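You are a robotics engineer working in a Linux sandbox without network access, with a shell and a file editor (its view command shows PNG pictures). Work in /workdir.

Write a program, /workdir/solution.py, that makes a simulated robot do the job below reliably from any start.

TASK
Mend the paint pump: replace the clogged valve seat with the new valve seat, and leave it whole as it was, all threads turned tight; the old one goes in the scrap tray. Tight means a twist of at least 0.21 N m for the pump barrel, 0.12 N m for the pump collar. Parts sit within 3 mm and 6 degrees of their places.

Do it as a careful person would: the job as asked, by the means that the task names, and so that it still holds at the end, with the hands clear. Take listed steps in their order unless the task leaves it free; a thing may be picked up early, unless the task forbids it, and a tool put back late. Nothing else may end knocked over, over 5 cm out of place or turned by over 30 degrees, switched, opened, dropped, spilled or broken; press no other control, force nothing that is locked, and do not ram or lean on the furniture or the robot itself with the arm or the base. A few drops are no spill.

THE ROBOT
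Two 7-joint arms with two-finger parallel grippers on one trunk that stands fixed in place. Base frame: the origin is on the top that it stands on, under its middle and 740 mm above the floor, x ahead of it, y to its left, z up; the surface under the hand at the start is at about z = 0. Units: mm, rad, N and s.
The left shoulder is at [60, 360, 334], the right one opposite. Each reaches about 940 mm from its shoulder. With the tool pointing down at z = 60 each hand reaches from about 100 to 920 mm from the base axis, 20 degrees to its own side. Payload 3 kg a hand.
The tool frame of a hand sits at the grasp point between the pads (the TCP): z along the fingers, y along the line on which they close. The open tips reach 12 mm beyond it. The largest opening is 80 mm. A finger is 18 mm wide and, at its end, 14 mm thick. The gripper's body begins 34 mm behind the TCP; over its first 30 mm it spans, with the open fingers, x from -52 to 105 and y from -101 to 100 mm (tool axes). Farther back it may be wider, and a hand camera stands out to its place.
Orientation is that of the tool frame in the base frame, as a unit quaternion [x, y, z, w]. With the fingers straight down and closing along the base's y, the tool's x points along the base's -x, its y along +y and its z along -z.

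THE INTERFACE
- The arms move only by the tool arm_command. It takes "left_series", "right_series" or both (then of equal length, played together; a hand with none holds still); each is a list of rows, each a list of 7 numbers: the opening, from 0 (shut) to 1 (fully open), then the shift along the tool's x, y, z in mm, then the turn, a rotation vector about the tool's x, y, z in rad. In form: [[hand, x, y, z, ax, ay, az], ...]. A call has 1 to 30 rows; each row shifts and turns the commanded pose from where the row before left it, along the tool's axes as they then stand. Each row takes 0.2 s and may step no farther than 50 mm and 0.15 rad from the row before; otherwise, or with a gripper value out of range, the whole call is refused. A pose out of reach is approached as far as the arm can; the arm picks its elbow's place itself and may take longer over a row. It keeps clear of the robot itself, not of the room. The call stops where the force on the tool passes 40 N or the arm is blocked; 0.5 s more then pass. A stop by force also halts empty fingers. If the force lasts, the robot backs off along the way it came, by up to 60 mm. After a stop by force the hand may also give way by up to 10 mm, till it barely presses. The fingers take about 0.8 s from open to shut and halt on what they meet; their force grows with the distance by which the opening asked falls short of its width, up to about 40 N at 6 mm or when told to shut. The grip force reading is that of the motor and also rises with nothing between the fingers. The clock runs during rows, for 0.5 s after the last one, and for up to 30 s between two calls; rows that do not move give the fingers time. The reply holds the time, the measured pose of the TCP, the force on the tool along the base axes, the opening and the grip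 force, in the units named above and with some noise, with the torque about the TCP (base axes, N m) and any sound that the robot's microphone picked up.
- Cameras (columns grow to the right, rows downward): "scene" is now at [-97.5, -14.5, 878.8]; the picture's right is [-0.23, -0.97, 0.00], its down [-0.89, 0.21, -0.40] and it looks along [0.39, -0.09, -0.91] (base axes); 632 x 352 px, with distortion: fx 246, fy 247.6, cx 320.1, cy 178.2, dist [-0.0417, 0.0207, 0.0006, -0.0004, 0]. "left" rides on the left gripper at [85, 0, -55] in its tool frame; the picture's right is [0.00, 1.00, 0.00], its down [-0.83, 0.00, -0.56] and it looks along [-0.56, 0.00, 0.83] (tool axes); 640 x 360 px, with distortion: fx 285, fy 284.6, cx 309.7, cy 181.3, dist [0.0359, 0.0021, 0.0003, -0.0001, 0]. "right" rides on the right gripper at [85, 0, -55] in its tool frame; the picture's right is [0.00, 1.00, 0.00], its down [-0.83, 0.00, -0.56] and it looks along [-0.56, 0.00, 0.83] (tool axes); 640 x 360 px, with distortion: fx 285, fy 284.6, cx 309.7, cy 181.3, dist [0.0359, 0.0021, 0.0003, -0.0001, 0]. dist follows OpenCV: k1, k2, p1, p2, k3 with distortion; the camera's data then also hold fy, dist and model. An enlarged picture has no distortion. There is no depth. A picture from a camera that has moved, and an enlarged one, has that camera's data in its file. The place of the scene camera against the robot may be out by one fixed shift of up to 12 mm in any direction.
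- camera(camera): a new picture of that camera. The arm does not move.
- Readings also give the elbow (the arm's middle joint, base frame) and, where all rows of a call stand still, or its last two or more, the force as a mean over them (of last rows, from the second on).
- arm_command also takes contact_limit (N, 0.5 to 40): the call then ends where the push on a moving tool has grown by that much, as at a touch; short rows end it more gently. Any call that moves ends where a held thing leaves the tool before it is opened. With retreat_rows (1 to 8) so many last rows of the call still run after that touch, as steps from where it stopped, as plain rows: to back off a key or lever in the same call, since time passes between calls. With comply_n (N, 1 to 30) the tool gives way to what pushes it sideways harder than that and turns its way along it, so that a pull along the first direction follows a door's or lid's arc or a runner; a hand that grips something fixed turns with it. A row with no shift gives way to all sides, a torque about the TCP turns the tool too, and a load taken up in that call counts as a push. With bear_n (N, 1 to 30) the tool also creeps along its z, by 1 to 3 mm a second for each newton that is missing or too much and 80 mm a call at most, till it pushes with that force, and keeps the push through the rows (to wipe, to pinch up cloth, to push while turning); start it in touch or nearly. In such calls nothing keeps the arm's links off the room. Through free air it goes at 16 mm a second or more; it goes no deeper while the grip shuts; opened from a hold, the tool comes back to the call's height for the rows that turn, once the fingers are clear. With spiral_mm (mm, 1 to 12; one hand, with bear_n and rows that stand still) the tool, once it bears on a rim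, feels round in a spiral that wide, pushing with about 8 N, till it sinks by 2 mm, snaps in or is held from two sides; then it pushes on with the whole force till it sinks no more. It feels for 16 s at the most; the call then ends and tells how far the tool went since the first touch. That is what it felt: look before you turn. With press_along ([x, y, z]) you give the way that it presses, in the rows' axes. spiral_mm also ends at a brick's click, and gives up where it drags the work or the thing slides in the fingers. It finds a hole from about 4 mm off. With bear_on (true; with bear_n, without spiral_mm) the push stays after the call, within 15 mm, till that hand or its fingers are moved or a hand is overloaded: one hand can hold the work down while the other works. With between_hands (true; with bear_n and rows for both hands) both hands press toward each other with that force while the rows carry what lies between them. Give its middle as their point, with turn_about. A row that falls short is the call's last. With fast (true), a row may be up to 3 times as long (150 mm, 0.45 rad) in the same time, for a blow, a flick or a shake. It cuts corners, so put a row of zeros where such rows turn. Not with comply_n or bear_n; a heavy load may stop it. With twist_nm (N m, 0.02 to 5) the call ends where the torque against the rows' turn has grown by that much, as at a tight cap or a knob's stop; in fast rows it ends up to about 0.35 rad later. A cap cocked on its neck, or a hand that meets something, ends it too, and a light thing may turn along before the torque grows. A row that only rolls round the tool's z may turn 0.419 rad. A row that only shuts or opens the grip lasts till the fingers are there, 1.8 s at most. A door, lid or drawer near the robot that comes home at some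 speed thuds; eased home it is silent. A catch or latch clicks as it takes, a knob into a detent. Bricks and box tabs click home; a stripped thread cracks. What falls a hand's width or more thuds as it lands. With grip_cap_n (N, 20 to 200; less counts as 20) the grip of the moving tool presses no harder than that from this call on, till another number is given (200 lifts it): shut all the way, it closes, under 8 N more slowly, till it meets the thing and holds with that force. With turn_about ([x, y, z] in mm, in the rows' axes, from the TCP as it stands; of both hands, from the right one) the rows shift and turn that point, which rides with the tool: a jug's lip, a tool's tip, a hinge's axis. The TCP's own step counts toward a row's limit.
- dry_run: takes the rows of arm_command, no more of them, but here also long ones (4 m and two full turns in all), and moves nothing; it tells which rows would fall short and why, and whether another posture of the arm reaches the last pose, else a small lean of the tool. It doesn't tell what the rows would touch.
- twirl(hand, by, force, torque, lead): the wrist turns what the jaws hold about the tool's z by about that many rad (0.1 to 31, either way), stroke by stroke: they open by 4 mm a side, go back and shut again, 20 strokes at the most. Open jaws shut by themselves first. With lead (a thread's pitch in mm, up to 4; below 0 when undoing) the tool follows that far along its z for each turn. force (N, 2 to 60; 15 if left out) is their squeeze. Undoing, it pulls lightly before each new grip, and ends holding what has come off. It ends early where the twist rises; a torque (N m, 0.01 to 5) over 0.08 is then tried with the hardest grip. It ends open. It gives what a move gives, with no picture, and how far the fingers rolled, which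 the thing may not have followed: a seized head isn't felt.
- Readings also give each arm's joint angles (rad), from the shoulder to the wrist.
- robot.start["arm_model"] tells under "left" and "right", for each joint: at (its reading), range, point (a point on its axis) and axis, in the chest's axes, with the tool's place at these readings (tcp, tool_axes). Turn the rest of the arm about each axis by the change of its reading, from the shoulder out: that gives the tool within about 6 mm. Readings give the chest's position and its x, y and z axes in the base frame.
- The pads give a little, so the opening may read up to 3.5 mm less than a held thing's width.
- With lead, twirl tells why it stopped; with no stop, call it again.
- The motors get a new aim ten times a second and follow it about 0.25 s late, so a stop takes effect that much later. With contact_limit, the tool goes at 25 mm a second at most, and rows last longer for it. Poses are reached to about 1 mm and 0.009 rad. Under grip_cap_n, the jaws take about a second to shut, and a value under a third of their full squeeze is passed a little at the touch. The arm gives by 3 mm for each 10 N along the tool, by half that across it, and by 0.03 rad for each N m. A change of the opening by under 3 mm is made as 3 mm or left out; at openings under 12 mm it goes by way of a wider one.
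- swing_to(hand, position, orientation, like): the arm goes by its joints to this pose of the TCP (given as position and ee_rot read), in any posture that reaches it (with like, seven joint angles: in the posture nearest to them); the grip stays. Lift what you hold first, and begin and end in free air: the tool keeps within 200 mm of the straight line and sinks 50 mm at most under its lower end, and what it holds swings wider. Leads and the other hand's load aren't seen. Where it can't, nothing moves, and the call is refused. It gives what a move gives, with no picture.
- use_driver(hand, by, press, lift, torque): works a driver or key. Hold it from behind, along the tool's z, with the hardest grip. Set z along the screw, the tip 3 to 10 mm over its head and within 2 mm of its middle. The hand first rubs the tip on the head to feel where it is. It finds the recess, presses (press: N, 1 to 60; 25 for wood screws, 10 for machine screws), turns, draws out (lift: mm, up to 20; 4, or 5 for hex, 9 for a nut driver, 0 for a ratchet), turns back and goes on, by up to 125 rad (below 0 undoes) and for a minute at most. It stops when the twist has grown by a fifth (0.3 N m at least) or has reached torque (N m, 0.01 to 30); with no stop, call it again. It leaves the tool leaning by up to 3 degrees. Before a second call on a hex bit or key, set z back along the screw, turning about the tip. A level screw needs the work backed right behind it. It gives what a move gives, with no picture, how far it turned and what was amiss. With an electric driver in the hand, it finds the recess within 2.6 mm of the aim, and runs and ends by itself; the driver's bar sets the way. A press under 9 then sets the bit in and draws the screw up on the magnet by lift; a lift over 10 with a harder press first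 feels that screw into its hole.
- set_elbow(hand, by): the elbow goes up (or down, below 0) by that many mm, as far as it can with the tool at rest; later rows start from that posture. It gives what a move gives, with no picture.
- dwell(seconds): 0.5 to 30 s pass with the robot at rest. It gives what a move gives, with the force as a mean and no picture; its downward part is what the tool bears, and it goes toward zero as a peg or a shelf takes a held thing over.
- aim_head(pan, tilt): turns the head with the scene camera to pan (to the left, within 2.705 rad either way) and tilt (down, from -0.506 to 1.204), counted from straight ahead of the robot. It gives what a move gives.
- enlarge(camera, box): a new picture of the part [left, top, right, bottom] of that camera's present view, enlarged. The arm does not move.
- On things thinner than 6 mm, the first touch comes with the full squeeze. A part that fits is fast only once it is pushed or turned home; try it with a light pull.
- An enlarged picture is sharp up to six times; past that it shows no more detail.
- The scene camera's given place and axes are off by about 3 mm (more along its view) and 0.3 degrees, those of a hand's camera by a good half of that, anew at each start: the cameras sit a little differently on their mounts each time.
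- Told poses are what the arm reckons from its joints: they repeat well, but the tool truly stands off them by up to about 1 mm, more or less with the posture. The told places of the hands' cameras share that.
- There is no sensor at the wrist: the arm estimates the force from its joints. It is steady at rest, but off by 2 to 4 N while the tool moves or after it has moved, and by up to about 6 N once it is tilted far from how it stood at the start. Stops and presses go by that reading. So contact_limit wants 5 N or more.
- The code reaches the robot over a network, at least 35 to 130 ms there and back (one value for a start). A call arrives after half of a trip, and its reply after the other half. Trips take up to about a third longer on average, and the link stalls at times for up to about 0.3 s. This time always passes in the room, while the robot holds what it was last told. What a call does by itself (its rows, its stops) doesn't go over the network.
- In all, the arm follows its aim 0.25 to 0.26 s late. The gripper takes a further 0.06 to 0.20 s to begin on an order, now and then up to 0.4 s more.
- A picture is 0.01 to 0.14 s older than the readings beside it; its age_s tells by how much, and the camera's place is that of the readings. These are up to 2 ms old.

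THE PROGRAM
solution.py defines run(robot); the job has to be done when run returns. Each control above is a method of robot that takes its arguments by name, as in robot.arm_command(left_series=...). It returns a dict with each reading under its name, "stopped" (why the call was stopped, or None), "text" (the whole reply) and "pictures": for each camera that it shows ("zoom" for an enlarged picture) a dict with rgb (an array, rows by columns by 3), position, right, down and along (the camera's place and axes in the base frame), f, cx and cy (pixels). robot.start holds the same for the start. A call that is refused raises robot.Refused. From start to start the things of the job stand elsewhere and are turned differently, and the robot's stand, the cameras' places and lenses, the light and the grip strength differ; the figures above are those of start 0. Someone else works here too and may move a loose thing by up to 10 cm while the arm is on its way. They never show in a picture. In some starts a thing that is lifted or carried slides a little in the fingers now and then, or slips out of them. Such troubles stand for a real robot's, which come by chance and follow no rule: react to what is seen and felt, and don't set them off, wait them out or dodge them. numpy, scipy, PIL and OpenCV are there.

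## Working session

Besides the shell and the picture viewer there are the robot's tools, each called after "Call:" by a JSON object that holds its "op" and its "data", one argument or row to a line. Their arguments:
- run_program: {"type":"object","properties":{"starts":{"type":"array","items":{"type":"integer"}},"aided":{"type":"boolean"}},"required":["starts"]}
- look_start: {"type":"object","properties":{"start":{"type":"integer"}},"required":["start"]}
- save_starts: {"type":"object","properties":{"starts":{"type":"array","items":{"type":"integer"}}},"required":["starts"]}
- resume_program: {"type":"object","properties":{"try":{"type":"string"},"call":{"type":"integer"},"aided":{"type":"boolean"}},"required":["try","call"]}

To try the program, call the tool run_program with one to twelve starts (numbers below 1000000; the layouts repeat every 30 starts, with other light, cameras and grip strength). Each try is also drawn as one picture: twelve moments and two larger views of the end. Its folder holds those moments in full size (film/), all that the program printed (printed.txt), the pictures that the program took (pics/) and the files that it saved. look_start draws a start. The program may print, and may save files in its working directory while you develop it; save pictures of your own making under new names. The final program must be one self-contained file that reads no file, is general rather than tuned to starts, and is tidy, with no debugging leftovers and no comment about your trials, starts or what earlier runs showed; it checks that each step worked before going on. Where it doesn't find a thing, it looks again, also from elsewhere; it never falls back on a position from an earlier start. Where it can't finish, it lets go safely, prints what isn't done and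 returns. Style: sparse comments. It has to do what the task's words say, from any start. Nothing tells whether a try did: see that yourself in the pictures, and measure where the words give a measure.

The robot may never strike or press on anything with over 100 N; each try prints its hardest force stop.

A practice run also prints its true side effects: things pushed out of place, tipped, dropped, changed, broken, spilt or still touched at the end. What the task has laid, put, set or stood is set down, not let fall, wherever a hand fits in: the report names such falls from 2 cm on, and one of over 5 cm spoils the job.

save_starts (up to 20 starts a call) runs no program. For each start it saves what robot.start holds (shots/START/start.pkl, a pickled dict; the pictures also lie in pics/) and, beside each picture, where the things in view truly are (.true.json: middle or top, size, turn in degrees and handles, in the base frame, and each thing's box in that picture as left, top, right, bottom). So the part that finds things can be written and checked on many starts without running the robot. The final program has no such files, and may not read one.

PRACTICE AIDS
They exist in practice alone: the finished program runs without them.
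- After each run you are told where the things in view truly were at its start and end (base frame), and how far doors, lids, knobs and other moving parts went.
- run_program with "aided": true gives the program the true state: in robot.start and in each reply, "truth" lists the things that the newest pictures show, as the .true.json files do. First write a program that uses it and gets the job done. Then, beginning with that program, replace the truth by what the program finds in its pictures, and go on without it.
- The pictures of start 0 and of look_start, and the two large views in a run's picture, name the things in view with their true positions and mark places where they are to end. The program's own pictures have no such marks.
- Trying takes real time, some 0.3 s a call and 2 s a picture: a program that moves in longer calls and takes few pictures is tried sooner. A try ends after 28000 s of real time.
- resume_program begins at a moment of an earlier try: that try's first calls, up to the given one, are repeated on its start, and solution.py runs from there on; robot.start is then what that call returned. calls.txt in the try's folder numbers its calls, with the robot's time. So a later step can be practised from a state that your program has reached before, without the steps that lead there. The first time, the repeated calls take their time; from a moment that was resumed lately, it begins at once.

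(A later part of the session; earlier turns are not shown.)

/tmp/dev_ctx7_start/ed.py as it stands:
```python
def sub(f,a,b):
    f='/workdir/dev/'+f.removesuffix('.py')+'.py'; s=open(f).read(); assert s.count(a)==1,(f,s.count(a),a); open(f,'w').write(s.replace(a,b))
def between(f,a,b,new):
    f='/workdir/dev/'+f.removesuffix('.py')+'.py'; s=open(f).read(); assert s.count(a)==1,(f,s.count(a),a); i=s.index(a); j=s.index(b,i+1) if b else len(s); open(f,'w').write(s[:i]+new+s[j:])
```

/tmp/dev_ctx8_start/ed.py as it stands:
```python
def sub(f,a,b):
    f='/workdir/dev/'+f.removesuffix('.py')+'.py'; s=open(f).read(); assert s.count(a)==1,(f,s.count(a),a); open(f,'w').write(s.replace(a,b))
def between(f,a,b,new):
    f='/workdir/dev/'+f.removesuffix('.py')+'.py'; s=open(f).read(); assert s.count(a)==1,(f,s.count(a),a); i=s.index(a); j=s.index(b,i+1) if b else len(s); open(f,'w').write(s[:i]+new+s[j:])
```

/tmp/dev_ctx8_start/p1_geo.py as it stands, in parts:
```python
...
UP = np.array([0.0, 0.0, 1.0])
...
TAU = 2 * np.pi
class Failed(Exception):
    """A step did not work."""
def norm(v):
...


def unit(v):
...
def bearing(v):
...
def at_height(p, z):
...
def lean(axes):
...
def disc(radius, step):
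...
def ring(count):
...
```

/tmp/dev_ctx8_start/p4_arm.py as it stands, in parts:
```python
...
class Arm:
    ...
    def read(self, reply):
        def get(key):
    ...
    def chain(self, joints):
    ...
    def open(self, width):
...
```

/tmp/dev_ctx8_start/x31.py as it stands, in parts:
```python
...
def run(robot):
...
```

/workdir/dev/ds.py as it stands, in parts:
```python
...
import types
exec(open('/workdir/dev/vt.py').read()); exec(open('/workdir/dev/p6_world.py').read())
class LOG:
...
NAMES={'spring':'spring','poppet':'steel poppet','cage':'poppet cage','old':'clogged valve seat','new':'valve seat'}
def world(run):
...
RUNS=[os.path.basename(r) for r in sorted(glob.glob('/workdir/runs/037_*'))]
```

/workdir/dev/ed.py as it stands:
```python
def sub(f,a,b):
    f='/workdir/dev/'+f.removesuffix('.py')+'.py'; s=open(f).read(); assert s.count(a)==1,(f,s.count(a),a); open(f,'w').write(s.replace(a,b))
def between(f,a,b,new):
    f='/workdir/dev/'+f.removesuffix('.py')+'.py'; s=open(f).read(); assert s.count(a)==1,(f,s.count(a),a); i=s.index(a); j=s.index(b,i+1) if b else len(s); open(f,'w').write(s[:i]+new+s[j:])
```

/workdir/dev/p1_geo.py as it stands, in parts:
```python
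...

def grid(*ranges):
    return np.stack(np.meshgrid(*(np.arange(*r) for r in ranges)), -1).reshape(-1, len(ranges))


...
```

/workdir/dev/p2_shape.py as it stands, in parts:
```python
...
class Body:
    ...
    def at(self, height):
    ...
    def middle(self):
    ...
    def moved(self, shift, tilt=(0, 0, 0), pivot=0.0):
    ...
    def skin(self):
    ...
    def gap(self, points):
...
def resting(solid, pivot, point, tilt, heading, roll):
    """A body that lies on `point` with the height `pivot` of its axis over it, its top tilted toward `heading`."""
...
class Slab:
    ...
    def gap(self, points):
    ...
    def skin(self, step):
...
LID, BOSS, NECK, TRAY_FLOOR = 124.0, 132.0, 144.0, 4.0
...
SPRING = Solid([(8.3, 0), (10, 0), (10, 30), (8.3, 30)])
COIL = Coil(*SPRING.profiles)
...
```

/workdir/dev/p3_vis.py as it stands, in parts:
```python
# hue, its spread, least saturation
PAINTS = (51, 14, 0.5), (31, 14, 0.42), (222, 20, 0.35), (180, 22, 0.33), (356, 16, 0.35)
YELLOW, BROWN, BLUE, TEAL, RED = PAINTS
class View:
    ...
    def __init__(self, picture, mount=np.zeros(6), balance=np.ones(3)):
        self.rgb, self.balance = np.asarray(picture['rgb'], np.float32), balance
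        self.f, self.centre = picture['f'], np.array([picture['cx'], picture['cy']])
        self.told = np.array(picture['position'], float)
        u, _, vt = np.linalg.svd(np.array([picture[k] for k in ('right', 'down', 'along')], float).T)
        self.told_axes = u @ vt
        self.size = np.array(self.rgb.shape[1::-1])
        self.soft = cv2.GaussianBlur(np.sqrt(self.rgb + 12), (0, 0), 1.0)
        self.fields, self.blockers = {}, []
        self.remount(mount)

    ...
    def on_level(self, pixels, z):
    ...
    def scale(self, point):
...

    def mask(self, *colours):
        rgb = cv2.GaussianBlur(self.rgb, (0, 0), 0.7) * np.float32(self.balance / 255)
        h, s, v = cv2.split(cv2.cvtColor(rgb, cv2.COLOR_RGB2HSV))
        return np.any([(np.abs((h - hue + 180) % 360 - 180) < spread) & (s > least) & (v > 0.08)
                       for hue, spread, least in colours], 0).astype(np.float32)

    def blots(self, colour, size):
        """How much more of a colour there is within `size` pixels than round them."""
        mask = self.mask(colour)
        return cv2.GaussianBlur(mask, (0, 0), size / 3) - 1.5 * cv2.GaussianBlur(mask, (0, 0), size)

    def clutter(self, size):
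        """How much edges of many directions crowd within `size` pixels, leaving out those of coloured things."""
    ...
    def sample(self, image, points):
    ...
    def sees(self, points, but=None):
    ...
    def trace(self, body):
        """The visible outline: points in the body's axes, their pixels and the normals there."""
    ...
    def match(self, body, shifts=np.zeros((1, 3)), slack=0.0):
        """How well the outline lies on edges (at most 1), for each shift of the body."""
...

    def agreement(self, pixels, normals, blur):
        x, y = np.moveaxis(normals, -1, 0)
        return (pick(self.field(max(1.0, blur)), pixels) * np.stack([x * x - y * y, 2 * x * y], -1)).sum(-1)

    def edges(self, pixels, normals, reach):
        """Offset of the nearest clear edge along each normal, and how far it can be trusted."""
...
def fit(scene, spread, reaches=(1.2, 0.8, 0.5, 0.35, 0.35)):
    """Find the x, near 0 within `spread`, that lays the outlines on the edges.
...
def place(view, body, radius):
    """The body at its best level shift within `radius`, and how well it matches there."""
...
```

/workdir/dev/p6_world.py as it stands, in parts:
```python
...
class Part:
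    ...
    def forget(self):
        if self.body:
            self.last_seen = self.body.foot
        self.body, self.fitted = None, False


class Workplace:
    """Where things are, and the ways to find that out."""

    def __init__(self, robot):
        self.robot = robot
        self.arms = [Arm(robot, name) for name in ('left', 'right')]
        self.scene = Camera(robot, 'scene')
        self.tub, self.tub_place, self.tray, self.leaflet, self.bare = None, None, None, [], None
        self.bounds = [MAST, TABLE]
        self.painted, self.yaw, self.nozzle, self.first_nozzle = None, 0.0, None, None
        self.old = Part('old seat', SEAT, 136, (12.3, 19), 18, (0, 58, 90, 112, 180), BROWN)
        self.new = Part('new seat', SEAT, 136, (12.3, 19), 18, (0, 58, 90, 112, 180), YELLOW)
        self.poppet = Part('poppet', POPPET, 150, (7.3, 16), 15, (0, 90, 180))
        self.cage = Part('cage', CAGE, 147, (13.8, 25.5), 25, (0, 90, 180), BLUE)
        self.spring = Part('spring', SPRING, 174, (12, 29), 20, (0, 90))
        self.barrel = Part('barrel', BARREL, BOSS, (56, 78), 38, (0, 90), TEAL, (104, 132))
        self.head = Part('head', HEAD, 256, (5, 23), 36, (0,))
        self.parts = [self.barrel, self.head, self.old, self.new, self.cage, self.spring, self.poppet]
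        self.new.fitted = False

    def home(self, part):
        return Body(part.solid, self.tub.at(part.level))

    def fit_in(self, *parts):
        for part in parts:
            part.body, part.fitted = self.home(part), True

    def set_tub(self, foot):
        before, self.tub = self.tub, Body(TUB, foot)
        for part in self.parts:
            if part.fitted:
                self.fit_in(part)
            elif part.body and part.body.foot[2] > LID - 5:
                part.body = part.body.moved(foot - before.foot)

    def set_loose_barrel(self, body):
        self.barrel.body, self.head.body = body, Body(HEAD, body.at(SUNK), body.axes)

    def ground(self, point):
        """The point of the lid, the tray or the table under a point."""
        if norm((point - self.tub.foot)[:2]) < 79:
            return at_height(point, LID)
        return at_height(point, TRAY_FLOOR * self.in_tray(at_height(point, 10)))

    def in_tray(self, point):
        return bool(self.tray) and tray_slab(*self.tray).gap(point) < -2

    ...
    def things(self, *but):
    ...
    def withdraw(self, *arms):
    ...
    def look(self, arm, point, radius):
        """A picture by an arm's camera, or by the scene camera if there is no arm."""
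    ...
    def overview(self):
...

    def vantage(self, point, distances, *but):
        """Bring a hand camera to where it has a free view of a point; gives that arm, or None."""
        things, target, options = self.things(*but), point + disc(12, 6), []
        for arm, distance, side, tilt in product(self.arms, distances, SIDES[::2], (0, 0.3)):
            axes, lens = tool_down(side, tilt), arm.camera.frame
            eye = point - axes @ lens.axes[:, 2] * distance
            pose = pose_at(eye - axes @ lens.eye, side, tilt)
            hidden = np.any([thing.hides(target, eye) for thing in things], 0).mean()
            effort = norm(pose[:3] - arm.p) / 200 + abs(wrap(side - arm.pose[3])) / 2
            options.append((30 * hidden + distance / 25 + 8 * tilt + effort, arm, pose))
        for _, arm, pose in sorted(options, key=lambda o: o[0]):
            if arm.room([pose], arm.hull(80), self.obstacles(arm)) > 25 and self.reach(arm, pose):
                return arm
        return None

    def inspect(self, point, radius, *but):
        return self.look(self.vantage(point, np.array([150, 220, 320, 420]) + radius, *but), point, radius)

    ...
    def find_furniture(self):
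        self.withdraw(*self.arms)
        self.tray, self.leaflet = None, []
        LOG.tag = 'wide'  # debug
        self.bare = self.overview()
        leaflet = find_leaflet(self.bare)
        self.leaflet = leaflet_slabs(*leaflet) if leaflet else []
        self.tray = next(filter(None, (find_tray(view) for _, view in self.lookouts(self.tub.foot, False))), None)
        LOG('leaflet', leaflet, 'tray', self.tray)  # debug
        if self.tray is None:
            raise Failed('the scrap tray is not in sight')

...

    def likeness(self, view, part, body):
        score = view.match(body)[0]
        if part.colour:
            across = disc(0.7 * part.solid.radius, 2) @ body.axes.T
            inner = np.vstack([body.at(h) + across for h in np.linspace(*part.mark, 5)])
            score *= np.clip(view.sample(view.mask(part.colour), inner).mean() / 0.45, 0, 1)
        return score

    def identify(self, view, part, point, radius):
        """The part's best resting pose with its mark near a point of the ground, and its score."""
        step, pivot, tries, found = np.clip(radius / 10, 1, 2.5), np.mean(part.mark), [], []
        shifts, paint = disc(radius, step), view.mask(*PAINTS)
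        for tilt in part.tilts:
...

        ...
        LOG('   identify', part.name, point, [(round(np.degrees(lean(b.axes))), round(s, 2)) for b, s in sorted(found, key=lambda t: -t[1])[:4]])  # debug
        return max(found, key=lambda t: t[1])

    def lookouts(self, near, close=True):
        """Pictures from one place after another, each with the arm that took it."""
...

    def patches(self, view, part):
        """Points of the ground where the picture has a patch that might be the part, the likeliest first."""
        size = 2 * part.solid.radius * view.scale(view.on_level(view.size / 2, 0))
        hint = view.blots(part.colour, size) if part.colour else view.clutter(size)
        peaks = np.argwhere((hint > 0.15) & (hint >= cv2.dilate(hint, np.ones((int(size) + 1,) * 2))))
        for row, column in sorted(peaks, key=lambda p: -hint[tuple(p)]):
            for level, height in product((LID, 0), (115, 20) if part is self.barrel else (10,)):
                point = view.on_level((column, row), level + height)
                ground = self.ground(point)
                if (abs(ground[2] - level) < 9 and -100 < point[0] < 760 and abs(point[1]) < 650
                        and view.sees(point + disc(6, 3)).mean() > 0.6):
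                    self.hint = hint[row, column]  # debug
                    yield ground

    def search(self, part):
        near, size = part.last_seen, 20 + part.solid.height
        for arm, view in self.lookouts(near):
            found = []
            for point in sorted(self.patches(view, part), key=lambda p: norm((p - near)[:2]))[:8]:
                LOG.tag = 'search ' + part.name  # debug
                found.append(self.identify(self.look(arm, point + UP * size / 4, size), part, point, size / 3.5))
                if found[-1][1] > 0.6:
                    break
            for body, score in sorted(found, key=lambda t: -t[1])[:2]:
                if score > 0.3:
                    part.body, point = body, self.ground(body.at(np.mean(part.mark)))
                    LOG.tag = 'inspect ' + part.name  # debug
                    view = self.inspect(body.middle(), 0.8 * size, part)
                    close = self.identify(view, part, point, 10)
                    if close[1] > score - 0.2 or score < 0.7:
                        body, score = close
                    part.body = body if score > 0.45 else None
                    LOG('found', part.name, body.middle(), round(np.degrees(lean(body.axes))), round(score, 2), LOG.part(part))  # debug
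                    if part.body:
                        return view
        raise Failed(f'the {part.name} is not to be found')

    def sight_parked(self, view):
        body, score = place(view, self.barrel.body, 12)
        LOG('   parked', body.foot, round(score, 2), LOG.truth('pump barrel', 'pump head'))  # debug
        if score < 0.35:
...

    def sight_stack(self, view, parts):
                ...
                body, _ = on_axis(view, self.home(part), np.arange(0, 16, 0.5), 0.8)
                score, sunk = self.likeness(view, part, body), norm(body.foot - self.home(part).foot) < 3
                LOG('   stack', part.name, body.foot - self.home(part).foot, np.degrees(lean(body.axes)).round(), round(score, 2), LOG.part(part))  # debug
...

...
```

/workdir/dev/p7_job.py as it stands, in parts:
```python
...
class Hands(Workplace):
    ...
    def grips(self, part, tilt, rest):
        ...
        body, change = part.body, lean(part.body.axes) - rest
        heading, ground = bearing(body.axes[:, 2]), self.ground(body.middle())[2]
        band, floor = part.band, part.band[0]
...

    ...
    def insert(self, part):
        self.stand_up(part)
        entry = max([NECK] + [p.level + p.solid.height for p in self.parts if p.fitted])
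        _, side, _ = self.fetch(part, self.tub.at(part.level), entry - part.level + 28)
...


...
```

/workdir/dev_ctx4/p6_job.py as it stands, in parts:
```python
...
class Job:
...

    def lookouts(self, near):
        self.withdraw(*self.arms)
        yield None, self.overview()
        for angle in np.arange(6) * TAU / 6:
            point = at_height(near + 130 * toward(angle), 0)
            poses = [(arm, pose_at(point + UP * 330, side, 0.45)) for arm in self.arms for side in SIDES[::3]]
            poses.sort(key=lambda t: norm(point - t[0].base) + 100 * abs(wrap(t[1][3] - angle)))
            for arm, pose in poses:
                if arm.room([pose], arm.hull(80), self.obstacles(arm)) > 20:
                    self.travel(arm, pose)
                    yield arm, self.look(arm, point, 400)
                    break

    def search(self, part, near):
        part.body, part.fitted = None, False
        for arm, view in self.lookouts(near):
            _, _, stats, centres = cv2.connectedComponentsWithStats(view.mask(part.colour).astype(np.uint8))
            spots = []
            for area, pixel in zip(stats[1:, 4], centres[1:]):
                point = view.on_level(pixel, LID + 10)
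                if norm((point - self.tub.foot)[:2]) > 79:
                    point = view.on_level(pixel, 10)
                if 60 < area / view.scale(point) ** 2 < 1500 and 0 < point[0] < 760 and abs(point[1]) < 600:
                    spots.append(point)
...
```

View /tmp/m1.png

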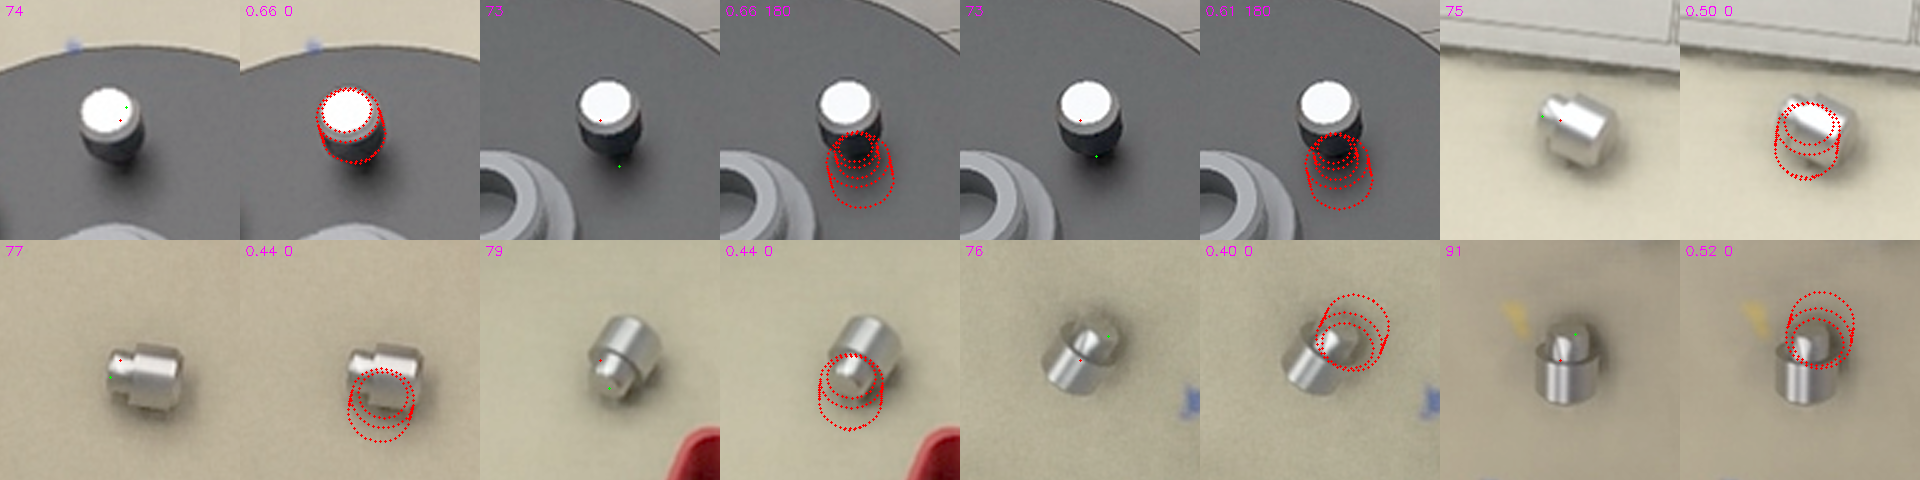

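```bash
cd /workdir && rm -f /tmp/m1.png && cat > /tmp/v9.py <<'E'
exec(open('/workdir/dev/ds.py').read())
from multiprocessing import Pool
src=open('/workdir/dev/p6_world.py').read()
import textwrap
code=textwrap.dedent(src[src.index('    def identify(self'):src.index('    def lookouts(self')]).replace('return max(found, key=lambda t: t[1])','return found').replace('[:16]','[:30]')
exec(code)
def crisp(v,b):
    _,px,n=v.trace(b)
    if len(px)<20: return 0
    tol=max(.35*v.scale(b.middle()),.8); off,tr=v.edges(px,n,2*tol); return (tr*np.exp(-(off/tol)**2)).mean()
nm=sys.argv[1]
def job(run):
    w,T,S=world(run); t=T.get(NAMES[nm]); out=[]; part=getattr(w,nm)
    if not t or (nm=='spring' and t['tilt']<20) or t['centre'][2]>150: return out
    c=np.array(t['centre'],float); ref=None
    for k,s,v in sorted(S,key=lambda x:x[1]['tag']!='close '+NAMES[nm]):
        if v.sees(c+disc(12,3)).mean()<.95: continue
        H=[(b,sc,crisp(v,b)) for b,sc in identify(w,v,part,w.ground(c)+[3,-3,0],12)]
        if ref is None: ref=max([h for h in H if abs(np.degrees(lean(h[0].axes))-t['tilt'])<12],key=lambda h:h[1]*h[2])[0]
        ok=np.array([norm(b.middle()-ref.middle())<6 and (abs if nm=='spring' else float)(b.axes[:,2]@ref.axes[:,2])>.93 for b,_,_ in H]); A=np.array([[h[1],h[2],np.sqrt(max(h[1],0)*h[2])] for h in H])
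        out.append((run[9:],k,s['tag'][:5],round(v.scale(c),1),t['tilt'],(A*ok[:,None]).max(0),(A*~ok[:,None]).max(0)))
    return out
R=sum(Pool(2).map(job,RUNS,1),[])
for lo,hi in ((0,2.6),(2.6,9)):
    Q=[r for r in R if lo<=r[3]<hi]; G,B=np.array([r[5] for r in Q]),np.array([r[6] for r in Q])
    print(lo,hi,len(Q),'wins',(G>B).sum(0),'\n true pct',np.percentile(G,[5,25,50],0).T.tolist(),'\n false pct',np.percentile(B,[50,75,95],0).T.tolist())
for r in R:
    if r[3]>2.6: print(*r)
E
OMP_NUM_THREADS=1 timeout 570 python3 /tmp/v9.py poppet | sed 's/\(\.[0-9][0-9]\)[0-9]*/\1/g'; OMP_NUM_THREADS=1 timeout 570 python3 /tmp/v9.py spring | sed 's/\(\.[0-9][0-9]\)[0-9]*/\1/g'
```

```text
0 2.6 35 wins [10 24 20] 
 true pct [[0.19, 0.28, 0.38], [0.24, 0.39, 0.50], [0.21, 0.33, 0.44]] 
 false pct [[0.46, 0.51, 0.64], [0.41, 0.43, 0.48], [0.41, 0.45, 0.51]]
2.6 9 15 wins [14 15 15] 
 true pct [[0.30, 0.46, 0.52], [0.37, 0.45, 0.47], [0.34, 0.45, 0.50]] 
 false pct [[0.39, 0.42, 0.45], [0.32, 0.38, 0.41], [0.35, 0.39, 0.42]]
73 53 close 4.4 0 [0.66 0.55 0.6 ] [0.41 0.36 0.38]
74 62 close 4.3 0 [0.7  0.66 0.68] [0.42 0.38 0.4 ]
74 60 ring 2.8 0 [0.68 0.63 0.66] [0.44 0.33 0.37]
74 65 close 4.2 0 [0.73 0.71 0.72] [0.4  0.35 0.37]
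75 53 close 4.3 90 [0.32 0.39 0.35] [0.34 0.31 0.3 ]
76 55 close 4.3 90 [0.47 0.47 0.47] [0.3  0.31 0.29]
77 53 close 4.2 90 [0.59 0.52 0.55] [0.41 0.39 0.4 ]
78 53 close 4.2 90 [0.52 0.47 0.5 ] [0.26 0.21 0.22]
79 53 close 4.2 90 [0.28 0.45 0.36] [0.24 0.25 0.24]
90 53 close 4.3 90 [0.49 0.46 0.47] [0.29 0.23 0.26]
90 56 close 4.1 90 [0.52 0.49 0.51] [0.29 0.26 0.27]
91 54 close 4.3 90 [0.59 0.64 0.61] [0.43 0.4  0.36]
92 55 close 4.3 180 [0.47 0.41 0.44] [0.44 0.41 0.43]
92 54 close 3.8 180 [0.58 0.47 0.52] [0.46 0.41 0.44]
94 74 close 4.2 90 [0.31 0.35 0.33] [0.28 0.25 0.26]
0 2.6 15 wins [11 12 12] 
 true pct [[0.31, 0.31, 0.36], [0.32, 0.38, 0.43], [0.31, 0.35, 0.37]] 
 false pct [[0.29, 0.32, 0.58], [0.29, 0.35, 0.53], [0.29, 0.32, 0.56]]
2.6 9 10 wins [10 10 10] 
 true pct [[0.34, 0.40, 0.44], [0.41, 0.43, 0.46], [0.36, 0.42, 0.45]] 
 false pct [[0.26, 0.30, 0.35], [0.32, 0.33, 0.34], [0.28, 0.32, 0.35]]
76 54 close 4.3 90 [0.45 0.43 0.44] [0.27 0.32 0.29]
76 55 close 4.0 90 [0.39 0.44 0.41] [0.21 0.29 0.24]
78 52 close 4.2 90 [0.54 0.51 0.53] [0.19 0.29 0.23]
78 56 close 4.4 90 [0.52 0.46 0.49] [0.37 0.35 0.36]
79 52 close 4.2 90 [0.44 0.48 0.46] [0.2  0.29 0.24]
79 54 close 4.0 90 [0.39 0.41 0.4 ] [0.34 0.34 0.34]
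91 53 close 4.3 90 [0.54 0.49 0.51] [0.31 0.34 0.33]
91 55 close 4.0 90 [0.31 0.42 0.35] [0.26 0.33 0.28]
92 54 close 4.3 90 [0.54 0.51 0.53] [0.31 0.33 0.32]
92 55 close 4.6 90 [0.44 0.46 0.45] [0.2  0.3  0.24]
```

```bash
cd /workdir && cat > /tmp/e4.py <<'E'
exec(open('/workdir/dev/ed.py').read())
sub('p3_vis','''    def agreement(self''','''    def sharpness(self, body):
        """How much of the outline lies right on sharp edges; a shadow has none."""
        _, pixels, normals = self.trace(body)
        if len(pixels) < 20:
            return 0.0
        play = max(0.35 * self.scale(body.middle()), 0.8)
        offset, trust = self.edges(pixels, normals, 2 * play)
        return (trust * np.exp(-(offset / play) ** 2)).mean()

    def agreement(self''')
sub('p3_vis','''        h, s, v = cv2.split(cv2.cvtColor(rgb, cv2.COLOR_RGB2HSV))
        return np.any([(np.abs((h - hue + 180) % 360 - 180) < spread) & (s > least) & (v > 0.08)
                       for hue, spread, least in colours], 0).astype(np.float32)''','''        h, s, v = cv2.split(cv2.cvtColor(rgb, cv2.COLOR_RGB2HSV))
        return np.any([(np.abs((h - hue + 180) % 360 - 180) < spread) & (s > least) & (v > 0.08)
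                       for hue, spread, least in colours], 0).astype(np.float32)''')
# the part knows how to recognise itself
sub('p6_world','''        self.body, self.fitted = None, False

''','''        self.body, self.fitted = None, False

    def likeness(self, view, body):
        score = view.match(body)[0]
        if self.colour:
            across = disc(0.7 * self.solid.radius, 2) @ body.axes.T
            inner = np.vstack([body.at(h) + across for h in np.linspace(*self.mark, 5)])
            score *= np.clip(view.sample(view.mask(self.colour), inner).mean() / 0.45, 0, 1)
        return max(score, 0)

    def credit(self, view, body):
        """A sterner score, for a pose that is only a guess."""
        score = np.sqrt(self.likeness(view, body) * view.sharpness(body))
        if not self.colour:
            score *= 1 - view.sample(view.mask(*PAINTS), (body.skin() + body.middle()) / 2).mean()
        return score * min(view.sees(body.skin(), body.solid).mean() / 0.8, 1)

    def guesses(self, view, point, radius):
        """Scores and resting poses with the mark near a point of the ground, the best first."""
        step, pivot, tries, found = np.clip(radius / 10, 1, 2.5), np.mean(self.mark), [], []
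        shifts = disc(radius, step)
        view.blockers = [b for b in view.blockers if b is not self.body]
        for tilt in self.tilts:
            solid, rolls = (COIL, (0.5, 1.6, 2.6)) if self.solid is SPRING and tilt else (self.solid, (0,))
            headings = np.arange(0, TAU, min(0.26, 9 / solid.height)) if np.sin(tilt) > 0.1 else (0,)
            for angles in product(headings, rolls):
                scores = view.match(resting(solid, pivot, point, tilt, *angles), shifts, 0.4 * step)
                tries.append((scores.max() + (len(headings) == 1), solid, shifts[scores.argmax()], tilt, angles))
        for _, solid, shift, tilt, angles in best_first(tries)[:12 if self.colour else 28]:
            def posed(x):
                return resting(solid, pivot, point + shift + [*x[:2], 0], tilt, *(angles + x[2:]))

            body = posed(fit(lambda x: [(view, posed(x))], [1.5, 1.5, 0.15, 0.4], (step, step, 0.7, 0.45, 0.35)))
            found.append((self.credit(view, body), body))
        LOG('   identify', self.name, point, [(round(np.degrees(lean(b.axes))), round(s, 2)) for s, b in best_first(found)[:4]])  # debug
        return best_first(found)

    def cross_check(self, views, guess):
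        """Scores for a pose from the first picture: as it is, and free to lean or to lie on something else."""
        level = place(views[1], guess, 2.5)[0]
        yield (self.credit(views[0], guess) + self.credit(views[1], level)) / 2, level
        shifts = np.arange(-12, 30, 0.7)[:, None] * unit(views[0].eye - guess.middle())
        guess = guess.moved(shifts[views[1].match(guess, shifts, 0.5).argmax()])

        def posed(x):
            return guess.moved(x[:3], x[3:], self.solid.height / 2)

        body = posed(fit(lambda x: [(v, posed(x)) for v in views], [1.5] * 3 + [0.15] * 3, (2, 1.5, 1, 0.7, 0.5, 0.35)))
        if body.skin()[:, 2].min() > -2:
            yield np.mean([self.credit(view, body) for view in views]) - 0.04, body

''')
sub('p1_geo','''def grid(*ranges):''','''def best_first(options):
    return sorted(options, key=lambda option: -option[0])


def grid(*ranges):''')
between('p6_world','    def likeness(self, view, part, body)','    def patches(self','''    def lookouts(self, near):
        """Pictures of more and more of the ground, from `near` outward, each with the arm that took it."""
        def covered(view, points):
            return np.all([view.sees(points + way) for way in 9 * ring(4)], 0)

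        self.withdraw(*self.arms)
        whole = self.overview()
        yield None, whole
        spots = np.array([self.ground(p) + UP * 12 for p in grid((-140, 760, 20), (-650, 700, 20), (0, 1))])
        spots = spots[np.min([thing.gap(spots) for thing in self.things()], 0) > 9]
        for _ in range(30):
            if not len(spots):
                return
            point = spots[np.linalg.norm(spots - self.ground(near), axis=1).argmin()]
            arm = None if covered(whole, point[None]) else self.vantage(point, (270, 350))
            if arm is None:
                self.withdraw(*self.arms)
            LOG.tag = 'lookout'  # debug
            view = self.look(arm, point, 125)
            yield arm, view
            spots = spots[~covered(view, spots) & (np.linalg.norm(spots - point, axis=1) > 35)]

''')
between('p6_world','    def patches(self','    def sight_parked(self','''    def patches(self, view, part):
        """Points of the ground where the picture has a patch that might be the part, the likeliest first."""
        size = 2 * part.solid.radius * view.scale(view.on_level(view.size / 2, 0))
        hint = view.blots(part.colour, size) if part.colour else view.clutter(size)
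        peaks = np.argwhere((hint > 0.15) & (hint >= cv2.dilate(hint, np.ones((int(size) + 1,) * 2))))
        for row, column in sorted(peaks, key=lambda p: -hint[tuple(p)]):
            for level, height in product((self.stack_top(), LID, 0), (115, 20) if part is self.barrel else (10,)):
                point = view.on_level((column, row), level + height)
                ground = self.ground(point)
                if (abs(ground[2] - level) < 9 and -150 < point[0] < 760 and abs(point[1]) < 700
                        and view.sees(point + disc(6, 3)).mean() > 0.6):
                    self.hint = hint[row, column]  # debug
                    yield ground

    def search(self, part):
        """Find a loose part; gives a close picture of it."""
        size, tried = 20 + part.solid.height, []
        for arm, view in self.lookouts(part.last_seen):
            found = []
            for point in islice((p for p in self.patches(view, part) if all(norm(p - t) > 18 for t in tried)), 6):
                LOG.tag = 'search ' + part.name  # debug
                found.append(part.guesses(self.look(arm, point + UP * size / 4, size), point, size / 3.5)[0])
                if found[-1][0] > 0.6:
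                    break
            for score, part.body in best_first(found)[:2]:
                if score > 0.3:
                    tried.append(self.ground(part.body.at(np.mean(part.mark))))
                    close = self.examine(part, tried[-1], 0.8 * size)
                    if close:
                        return close
            part.body = None
        raise Failed(f'the {part.name} is not to be found')

    def examine(self, part, point, radius):
        """Settle a guessed pose by a close picture, or by two if one leaves doubt; gives the last, or None."""
        LOG.tag = 'inspect ' + part.name  # debug
        views = [self.inspect(part.body.middle(), radius, part)]
        found = part.guesses(views[0], point, 15)
        if 0.25 < found[0][0] < 0.6:
            part.body = found[0][1]
            views.append(self.inspect(part.body.middle(), radius, part, unlike=views[0].eye))
            views[1].blockers.remove(part.body)
            found = best_first(chain(*(part.cross_check(views, guess) for _, guess in found[:10])))
        score, part.body = found[0]
        LOG('found' if score > 0.33 else 'not it', part.name, part.body.middle(), [(round(np.degrees(lean(b.axes))), round(s, 2)) for s, b in found[:5]], LOG.part(part))  # debug
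        return views[-1] if score > 0.33 else None

''')
sub('p6_world','self.likeness(view, part, body), norm','part.likeness(view, body), norm')
between('p6_world','    def ground(self','    def in_tray','''    def stack_top(self):
        return max([NECK] + [p.level + p.solid.height for p in self.parts if p.fitted])

    def ground(self, point):
        """The point of the neck, the lid, the tray or the table under a point."""
        out = norm((point - self.tub.foot)[:2])
        if out < 79:
            return at_height(point, LID if out > 16 else self.stack_top())
        return at_height(point, TRAY_FLOOR * self.in_tray(at_height(point, 10)))

''')
sub('p6_world','''    def vantage(self, point, distances, *but):''','''    def vantage(self, point, distances, *but, unlike=None):''')
sub('p6_world','''            options.append((30 * hidden + distance / 25 + 8 * tilt + effort, arm, pose))
        for _, arm, pose in sorted(options, key=lambda o: o[0]):''','''            alike = unlike is not None and unit(eye - point) @ unit(unlike - point) > 0.8
            options.append((-30 * hidden - 12 * alike - distance / 25 - 8 * tilt - effort, arm, pose))
        for _, arm, pose in best_first(options):''')
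sub('p6_world','''    def inspect(self, point, radius, *but):
        return self.look(self.vantage(point, np.array([150, 220, 320, 420]) + radius, *but), point, radius)''','''    def inspect(self, point, radius, *but, unlike=None):
        arm = self.vantage(point, np.array([150, 220, 320, 420]) + radius, *but, unlike=unlike)
        return self.look(arm, point, radius)''')
sub('p6_world','self.lookouts(self.tub.foot, False)','self.lookouts(self.tub.foot)')
sub('p7_job','''        entry = max([NECK] + [p.level + p.solid.height for p in self.parts if p.fitted])''','''        entry = self.stack_top()''')
sub('p7_job','''bearing(body.axes[:, 2]), self.ground(body.middle())[2]''','''bearing(body.axes[:, 2]), body.skin()[:, 2].min()''')
E
python3 /tmp/e4.py && grep -n "key=lambda [a-z]*: -[a-z]*\[0\]" dev/p*.py | cut -c1-170
cat > /tmp/v6.py <<'E'
exec(open('/workdir/dev/ds.py').read())
from multiprocessing import Pool
def job(run):
    w,T,S=world(run); out=[]
    for nm in sys.argv[1:]:
        part=getattr(w,nm); t=T.get(NAMES[nm])
        if not t: continue
        c=np.array(t['centre'],float)
        if (nm=='spring' and t['tilt']<20): continue
        for k,s,v in S:
            if s['tag'].startswith('close') and s['tag']!='close '+NAMES[nm]: continue
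            vis=v.sees(c+disc(8,3)).mean()>.9; hit=False
            for i,pt in enumerate(islice(w.patches(v,part),6)):
                h=w.hint; t0=time.time(); sc,b=part.guesses(v,pt,(20+part.solid.height)/3.5)[0]
                near=[p for p,n in NAMES.items() if n in T and norm(np.array(T[n]['centre'])-b.middle())<(15 if p==nm else 30)]
                good=nm in near
                if not(good and hit): out.append((nm,run[9:],k,s['tag'][:5],i,round(float(h),2),round(float(sc),2),good,near,round(np.degrees(lean(b.axes))),t['tilt'],b.middle().round(),round(v.scale(pt),1),round(time.time()-t0,1)))
                hit|=good
            if vis and not hit: out.append((nm,run[9:],k,s['tag'][:5],-1,0,0,True,'MISSED',round(v.scale(c),1)))
    return out
R=sum(Pool(2).map(job,RUNS,1),[]); pickle.dump(R,open('/tmp/v6.pkl','wb'))
for nm in sys.argv[1:]:
    G=sorted([r for r in R if r[0]==nm and r[7]],key=lambda r:r[6]); B=sorted([r for r in R if r[0]==nm and not r[7]],key=lambda r:-r[6])
    print(nm,len(G),'true pct',np.percentile([r[6] for r in G],[5,25,50,75]),'false',len(B),'over .3:',sum(r[6]>.3 for r in B),'of them not a part',sum(r[6]>.3 and not r[8] for r in B))
    for r in G[:6]+[g for g in G[6:] if g[4]>=0 and g[3]=='close' and abs(g[9]-g[10])>15]: print('   T',*r[1:7],*r[8:])
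    for r in B[:5]+[b for b in B[5:] if b[3]=='close'][:3]: print('   F',*r[1:7],*r[8:])
E
OMP_NUM_THREADS=1 timeout 575 python3 /tmp/v6.py new old cage
```

```text
dev/p1_geo.py:64:    return sorted(options, key=lambda option: -option[0])
dev/p7_job.py:117:        return [o[1:] for o in sorted(options, key=lambda o: -o[0])]
dev/p7_job.py:195:        for _, point, side in sorted(options, key=lambda o: -o[0])[:8]:
dev/p7_job.py:503:        for _, first in sorted(tries, key=lambda t: -t[0])[:4]:
new 42 true pct [0.36 0.53 0.64 0.69] false 11 over .3: 0 of them not a part 0
   T 73 43 tile -1 0 0 MISSED 1.5
   T 94 72 ring 0 0.3 0.35 ['new'] 0 0 [299. 158. 154.] 3.0 1.7
   T 76 42 tile 0 0.29 0.36 ['new'] 0 0 [289. 202.  10.] 1.4 1.4
   T 76 50 lidti 0 0.3 0.36 ['new'] 0 0 [289. 201.  10.] 1.3 1.6
   T 78 49 ring 0 0.56 0.38 ['new'] 180 180 [376. 112.  10.] 1.6 1.6
   T 78 56 close 0 0.48 0.45 ['new'] 180 180 [374. 113.  10.] 4.1 1.5
   F 77 47 tile 0 0.22 0.24 [] 90 115 [727. 514.  12.] 1.4 1.8
   F 74 56 tile 0 0.21 0.23 [] 90 0 [747. 544.  12.] 1.2 1.8
   F 74 56 tile 1 0.16 0.22 [] 90 0 [731. 621.  12.] 1.2 1.7
   F 76 48 tile 0 0.3 0.22 [] 90 0 [673. 132.  12.] 1.3 1.8
   F 78 47 tile 0 0.22 0.22 [] 90 180 [736. 530.  12.] 1.3 1.7
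old 50 true pct [0.   0.37 0.48 0.59] false 51 over .3: 33 of them not a part 2
   T 75 49 ring -1 0 0 MISSED 1.8
   T 79 43 tile -1 0 0 MISSED 1.5
   T 93 41 tile -1 0 0 MISSED 1.5
   T 93 46 lidti -1 0 0 MISSED 1.5
   T 93 49 ring -1 0 0 MISSED 2.6
   T 93 52 close -1 0 0 MISSED 4.2
   F 91 44 tile 0 0.45 0.73 ['new'] 0 60 [266. 104. 134.] 1.6 1.7
   F 91 49 lidti 0 0.45 0.72 ['new'] 0 60 [266. 104. 134.] 1.5 1.7
   F 91 41 tile 0 0.44 0.71 ['new'] 0 60 [266. 104. 134.] 1.6 1.7
   F 90 51 ring 0 0.56 0.7 ['new'] 58 180 [453.  55.  12.] 1.6 1.7
   F 90 50 ring 0 0.51 0.69 ['new'] 58 180 [453.  55.  12.] 1.3 1.7
   F 93 52 close 0 0.5 0.56 ['new'] 0 0 [313. 129. 134.] 3.5 1.9
cage 52 true pct [0.31 0.47 0.53 0.59] false 0 over .3: 0 of them not a part 0
   T 76 42 tile 0 0.17 0.16 ['cage'] 90 90 [304.  33.  12.] 1.4 1.0
   T 76 50 lidti 0 0.18 0.17 ['cage'] 90 90 [303.  28.  12.] 1.2 1.0
   T 93 49 ring 0 0.22 0.29 ['spring', 'cage', 'old'] 180 0 [359. 153. 162.] 2.7 1.0
   T 75 50 ring 0 0.29 0.33 ['cage'] 90 90 [299.  26.  12.] 1.1 0.9
   T 73 50 ring 0 0.3 0.35 ['spring', 'cage'] 180 0 [427. 237.  18.] 1.7 1.1
   T 90 49 ring 0 0.3 0.4 ['spring', 'cage'] 180 0 [405. 276.  18.] 1.7 1.1
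   T 93 51 close 0 0.41 0.5 ['spring', 'cage', 'old'] 180 0 [353. 153. 162.] 3.9 1.1
```

```bash
cd /workdir && cat > /tmp/v10.py <<'E'
exec(open('/workdir/dev/ds.py').read())
for nm in ('old','new'):
    A=[]
    for run in RUNS:
        w,T,S=world(run); t=T.get(NAMES[nm])
        if not t or (run.endswith('93') and nm=='old'): continue
        c=np.array(t['centre'],float)
        for k,s,v in S:
            if v.sees(c+disc(12,3)).mean()<.95: continue
            pts=c+disc(8,1)@np.array([v.axes[:,0],v.axes[:,1],v.axes[:,2]])
            rgb=v.sample(cv2.GaussianBlur(v.rgb,(0,0),.7)*np.float32(v.balance/255),pts); hsv=cv2.cvtColor(rgb[None],cv2.COLOR_RGB2HSV)[0]
            m=(hsv[:,0]<80)&(hsv[:,1]>.35); A.append([*np.percentile(hsv[m,0],[10,50,90]),*np.percentile(hsv[m,1],[10,50,90]),np.median(hsv[m,2]),m.mean()] if m.sum()>5 else [np.nan]*8)
    print(nm,len(A)); print(np.nanpercentile(A,[0,10,50,90,100],axis=0))
A=[]
for run in RUNS:
    w,T,S=world(run)
    for k,s,v in S:
        pts=w.tub.foot+disc(250,8); pts=pts[v.sees(pts+UP)]
        if len(pts)>50:
            rgb=v.sample(v.rgb*np.float32(v.balance/255),pts); hsv=cv2.cvtColor(rgb[None],cv2.COLOR_RGB2HSV)[0]; A.append([*np.percentile(hsv[:,0],[10,50,90]),*np.percentile(hsv[:,1],[10,50,98])])
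print('table');print(np.nanpercentile(A,[0,10,50,90,100],axis=0))
E
python3 /tmp/v10.py
```

```text
old 41
[[20.72 25.29 27.61  0.37  0.43  0.5   0.17  0.39]
 [23.61 25.9  27.76  0.39  0.46  0.52  0.19  0.49]
 [25.65 27.42 31.52  0.43  0.52  0.58  0.25  0.74]
 [30.14 32.46 36.76  0.52  0.58  0.64  0.31  1.  ]
 [31.18 33.61 38.29  0.55  0.64  0.72  0.37  1.  ]]
new 40
[[35.   39.08 40.63  0.54  0.63  0.82  0.37  0.98]
 [36.89 40.07 41.47  0.6   0.72  0.9   0.48  1.  ]
 [40.06 42.71 43.57  0.75  0.88  0.97  0.53  1.  ]
 [43.86 45.89 47.09  0.88  0.95  0.99  0.64  1.  ]
 [44.46 46.16 47.6   0.91  0.96  1.    0.82  1.  ]]
table
[[ 22.85  26.95  28.91   0.12   0.2    0.21]
 [ 25.97  28.86  31.44   0.21   0.22   0.24]
 [ 37.12  39.34  43.27   0.23   0.25   0.37]
 [ 41.16  43.48 300.71   0.31   0.33   0.81]
 [ 42.34 358.52 359.44   0.34   0.62   0.94]]
```

```bash
cd /workdir && cat > /tmp/e5.py <<'E'
exec(open('/workdir/dev/ed.py').read())
sub('p3_vis','(31, 14, 0.42)','(26, 10, 0.4)')
sub('p6_world','''            score *= np.clip(view.sample(view.mask(self.colour), inner).mean() / 0.45, 0, 1)''','''            own, other = view.mask(self.colour), view.mask(*set(PAINTS) - {self.colour})
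            score *= np.clip(view.sample(own - other, inner).mean() / 0.4, 0, 1)''')
between('p3_vis','    def mask(self','    def blots','''    def mask(self, *colours):
        if colours not in self.masks:
            rgb = cv2.GaussianBlur(self.rgb, (0, 0), 0.7) * np.float32(self.balance / 255)
            h, s, v = cv2.split(cv2.cvtColor(rgb, cv2.COLOR_RGB2HSV))
            self.masks[colours] = np.float32(np.any([
                (np.abs((h - hue + 180) % 360 - 180) < spread) & (s > least) & (v > 0.08)
                for hue, spread, least in colours], 0))
        return self.masks[colours]

''')
sub('p3_vis','self.fields, self.blockers = {}, []','self.fields, self.masks, self.blockers = {}, {}, []')
sub('p7_job','sorted(options, key=lambda o: -o[0])]','best_first(options)]')
sub('p7_job','sorted(options, key=lambda o: -o[0])[:8]','best_first(options)[:8]')
sub('p7_job','sorted(tries, key=lambda t: -t[0])[:4]','best_first(tries)[:4]')
E
python3 /tmp/e5.py; OMP_NUM_THREADS=1 timeout 575 python3 /tmp/v6.py new old spring
```

```text
(no output)
```

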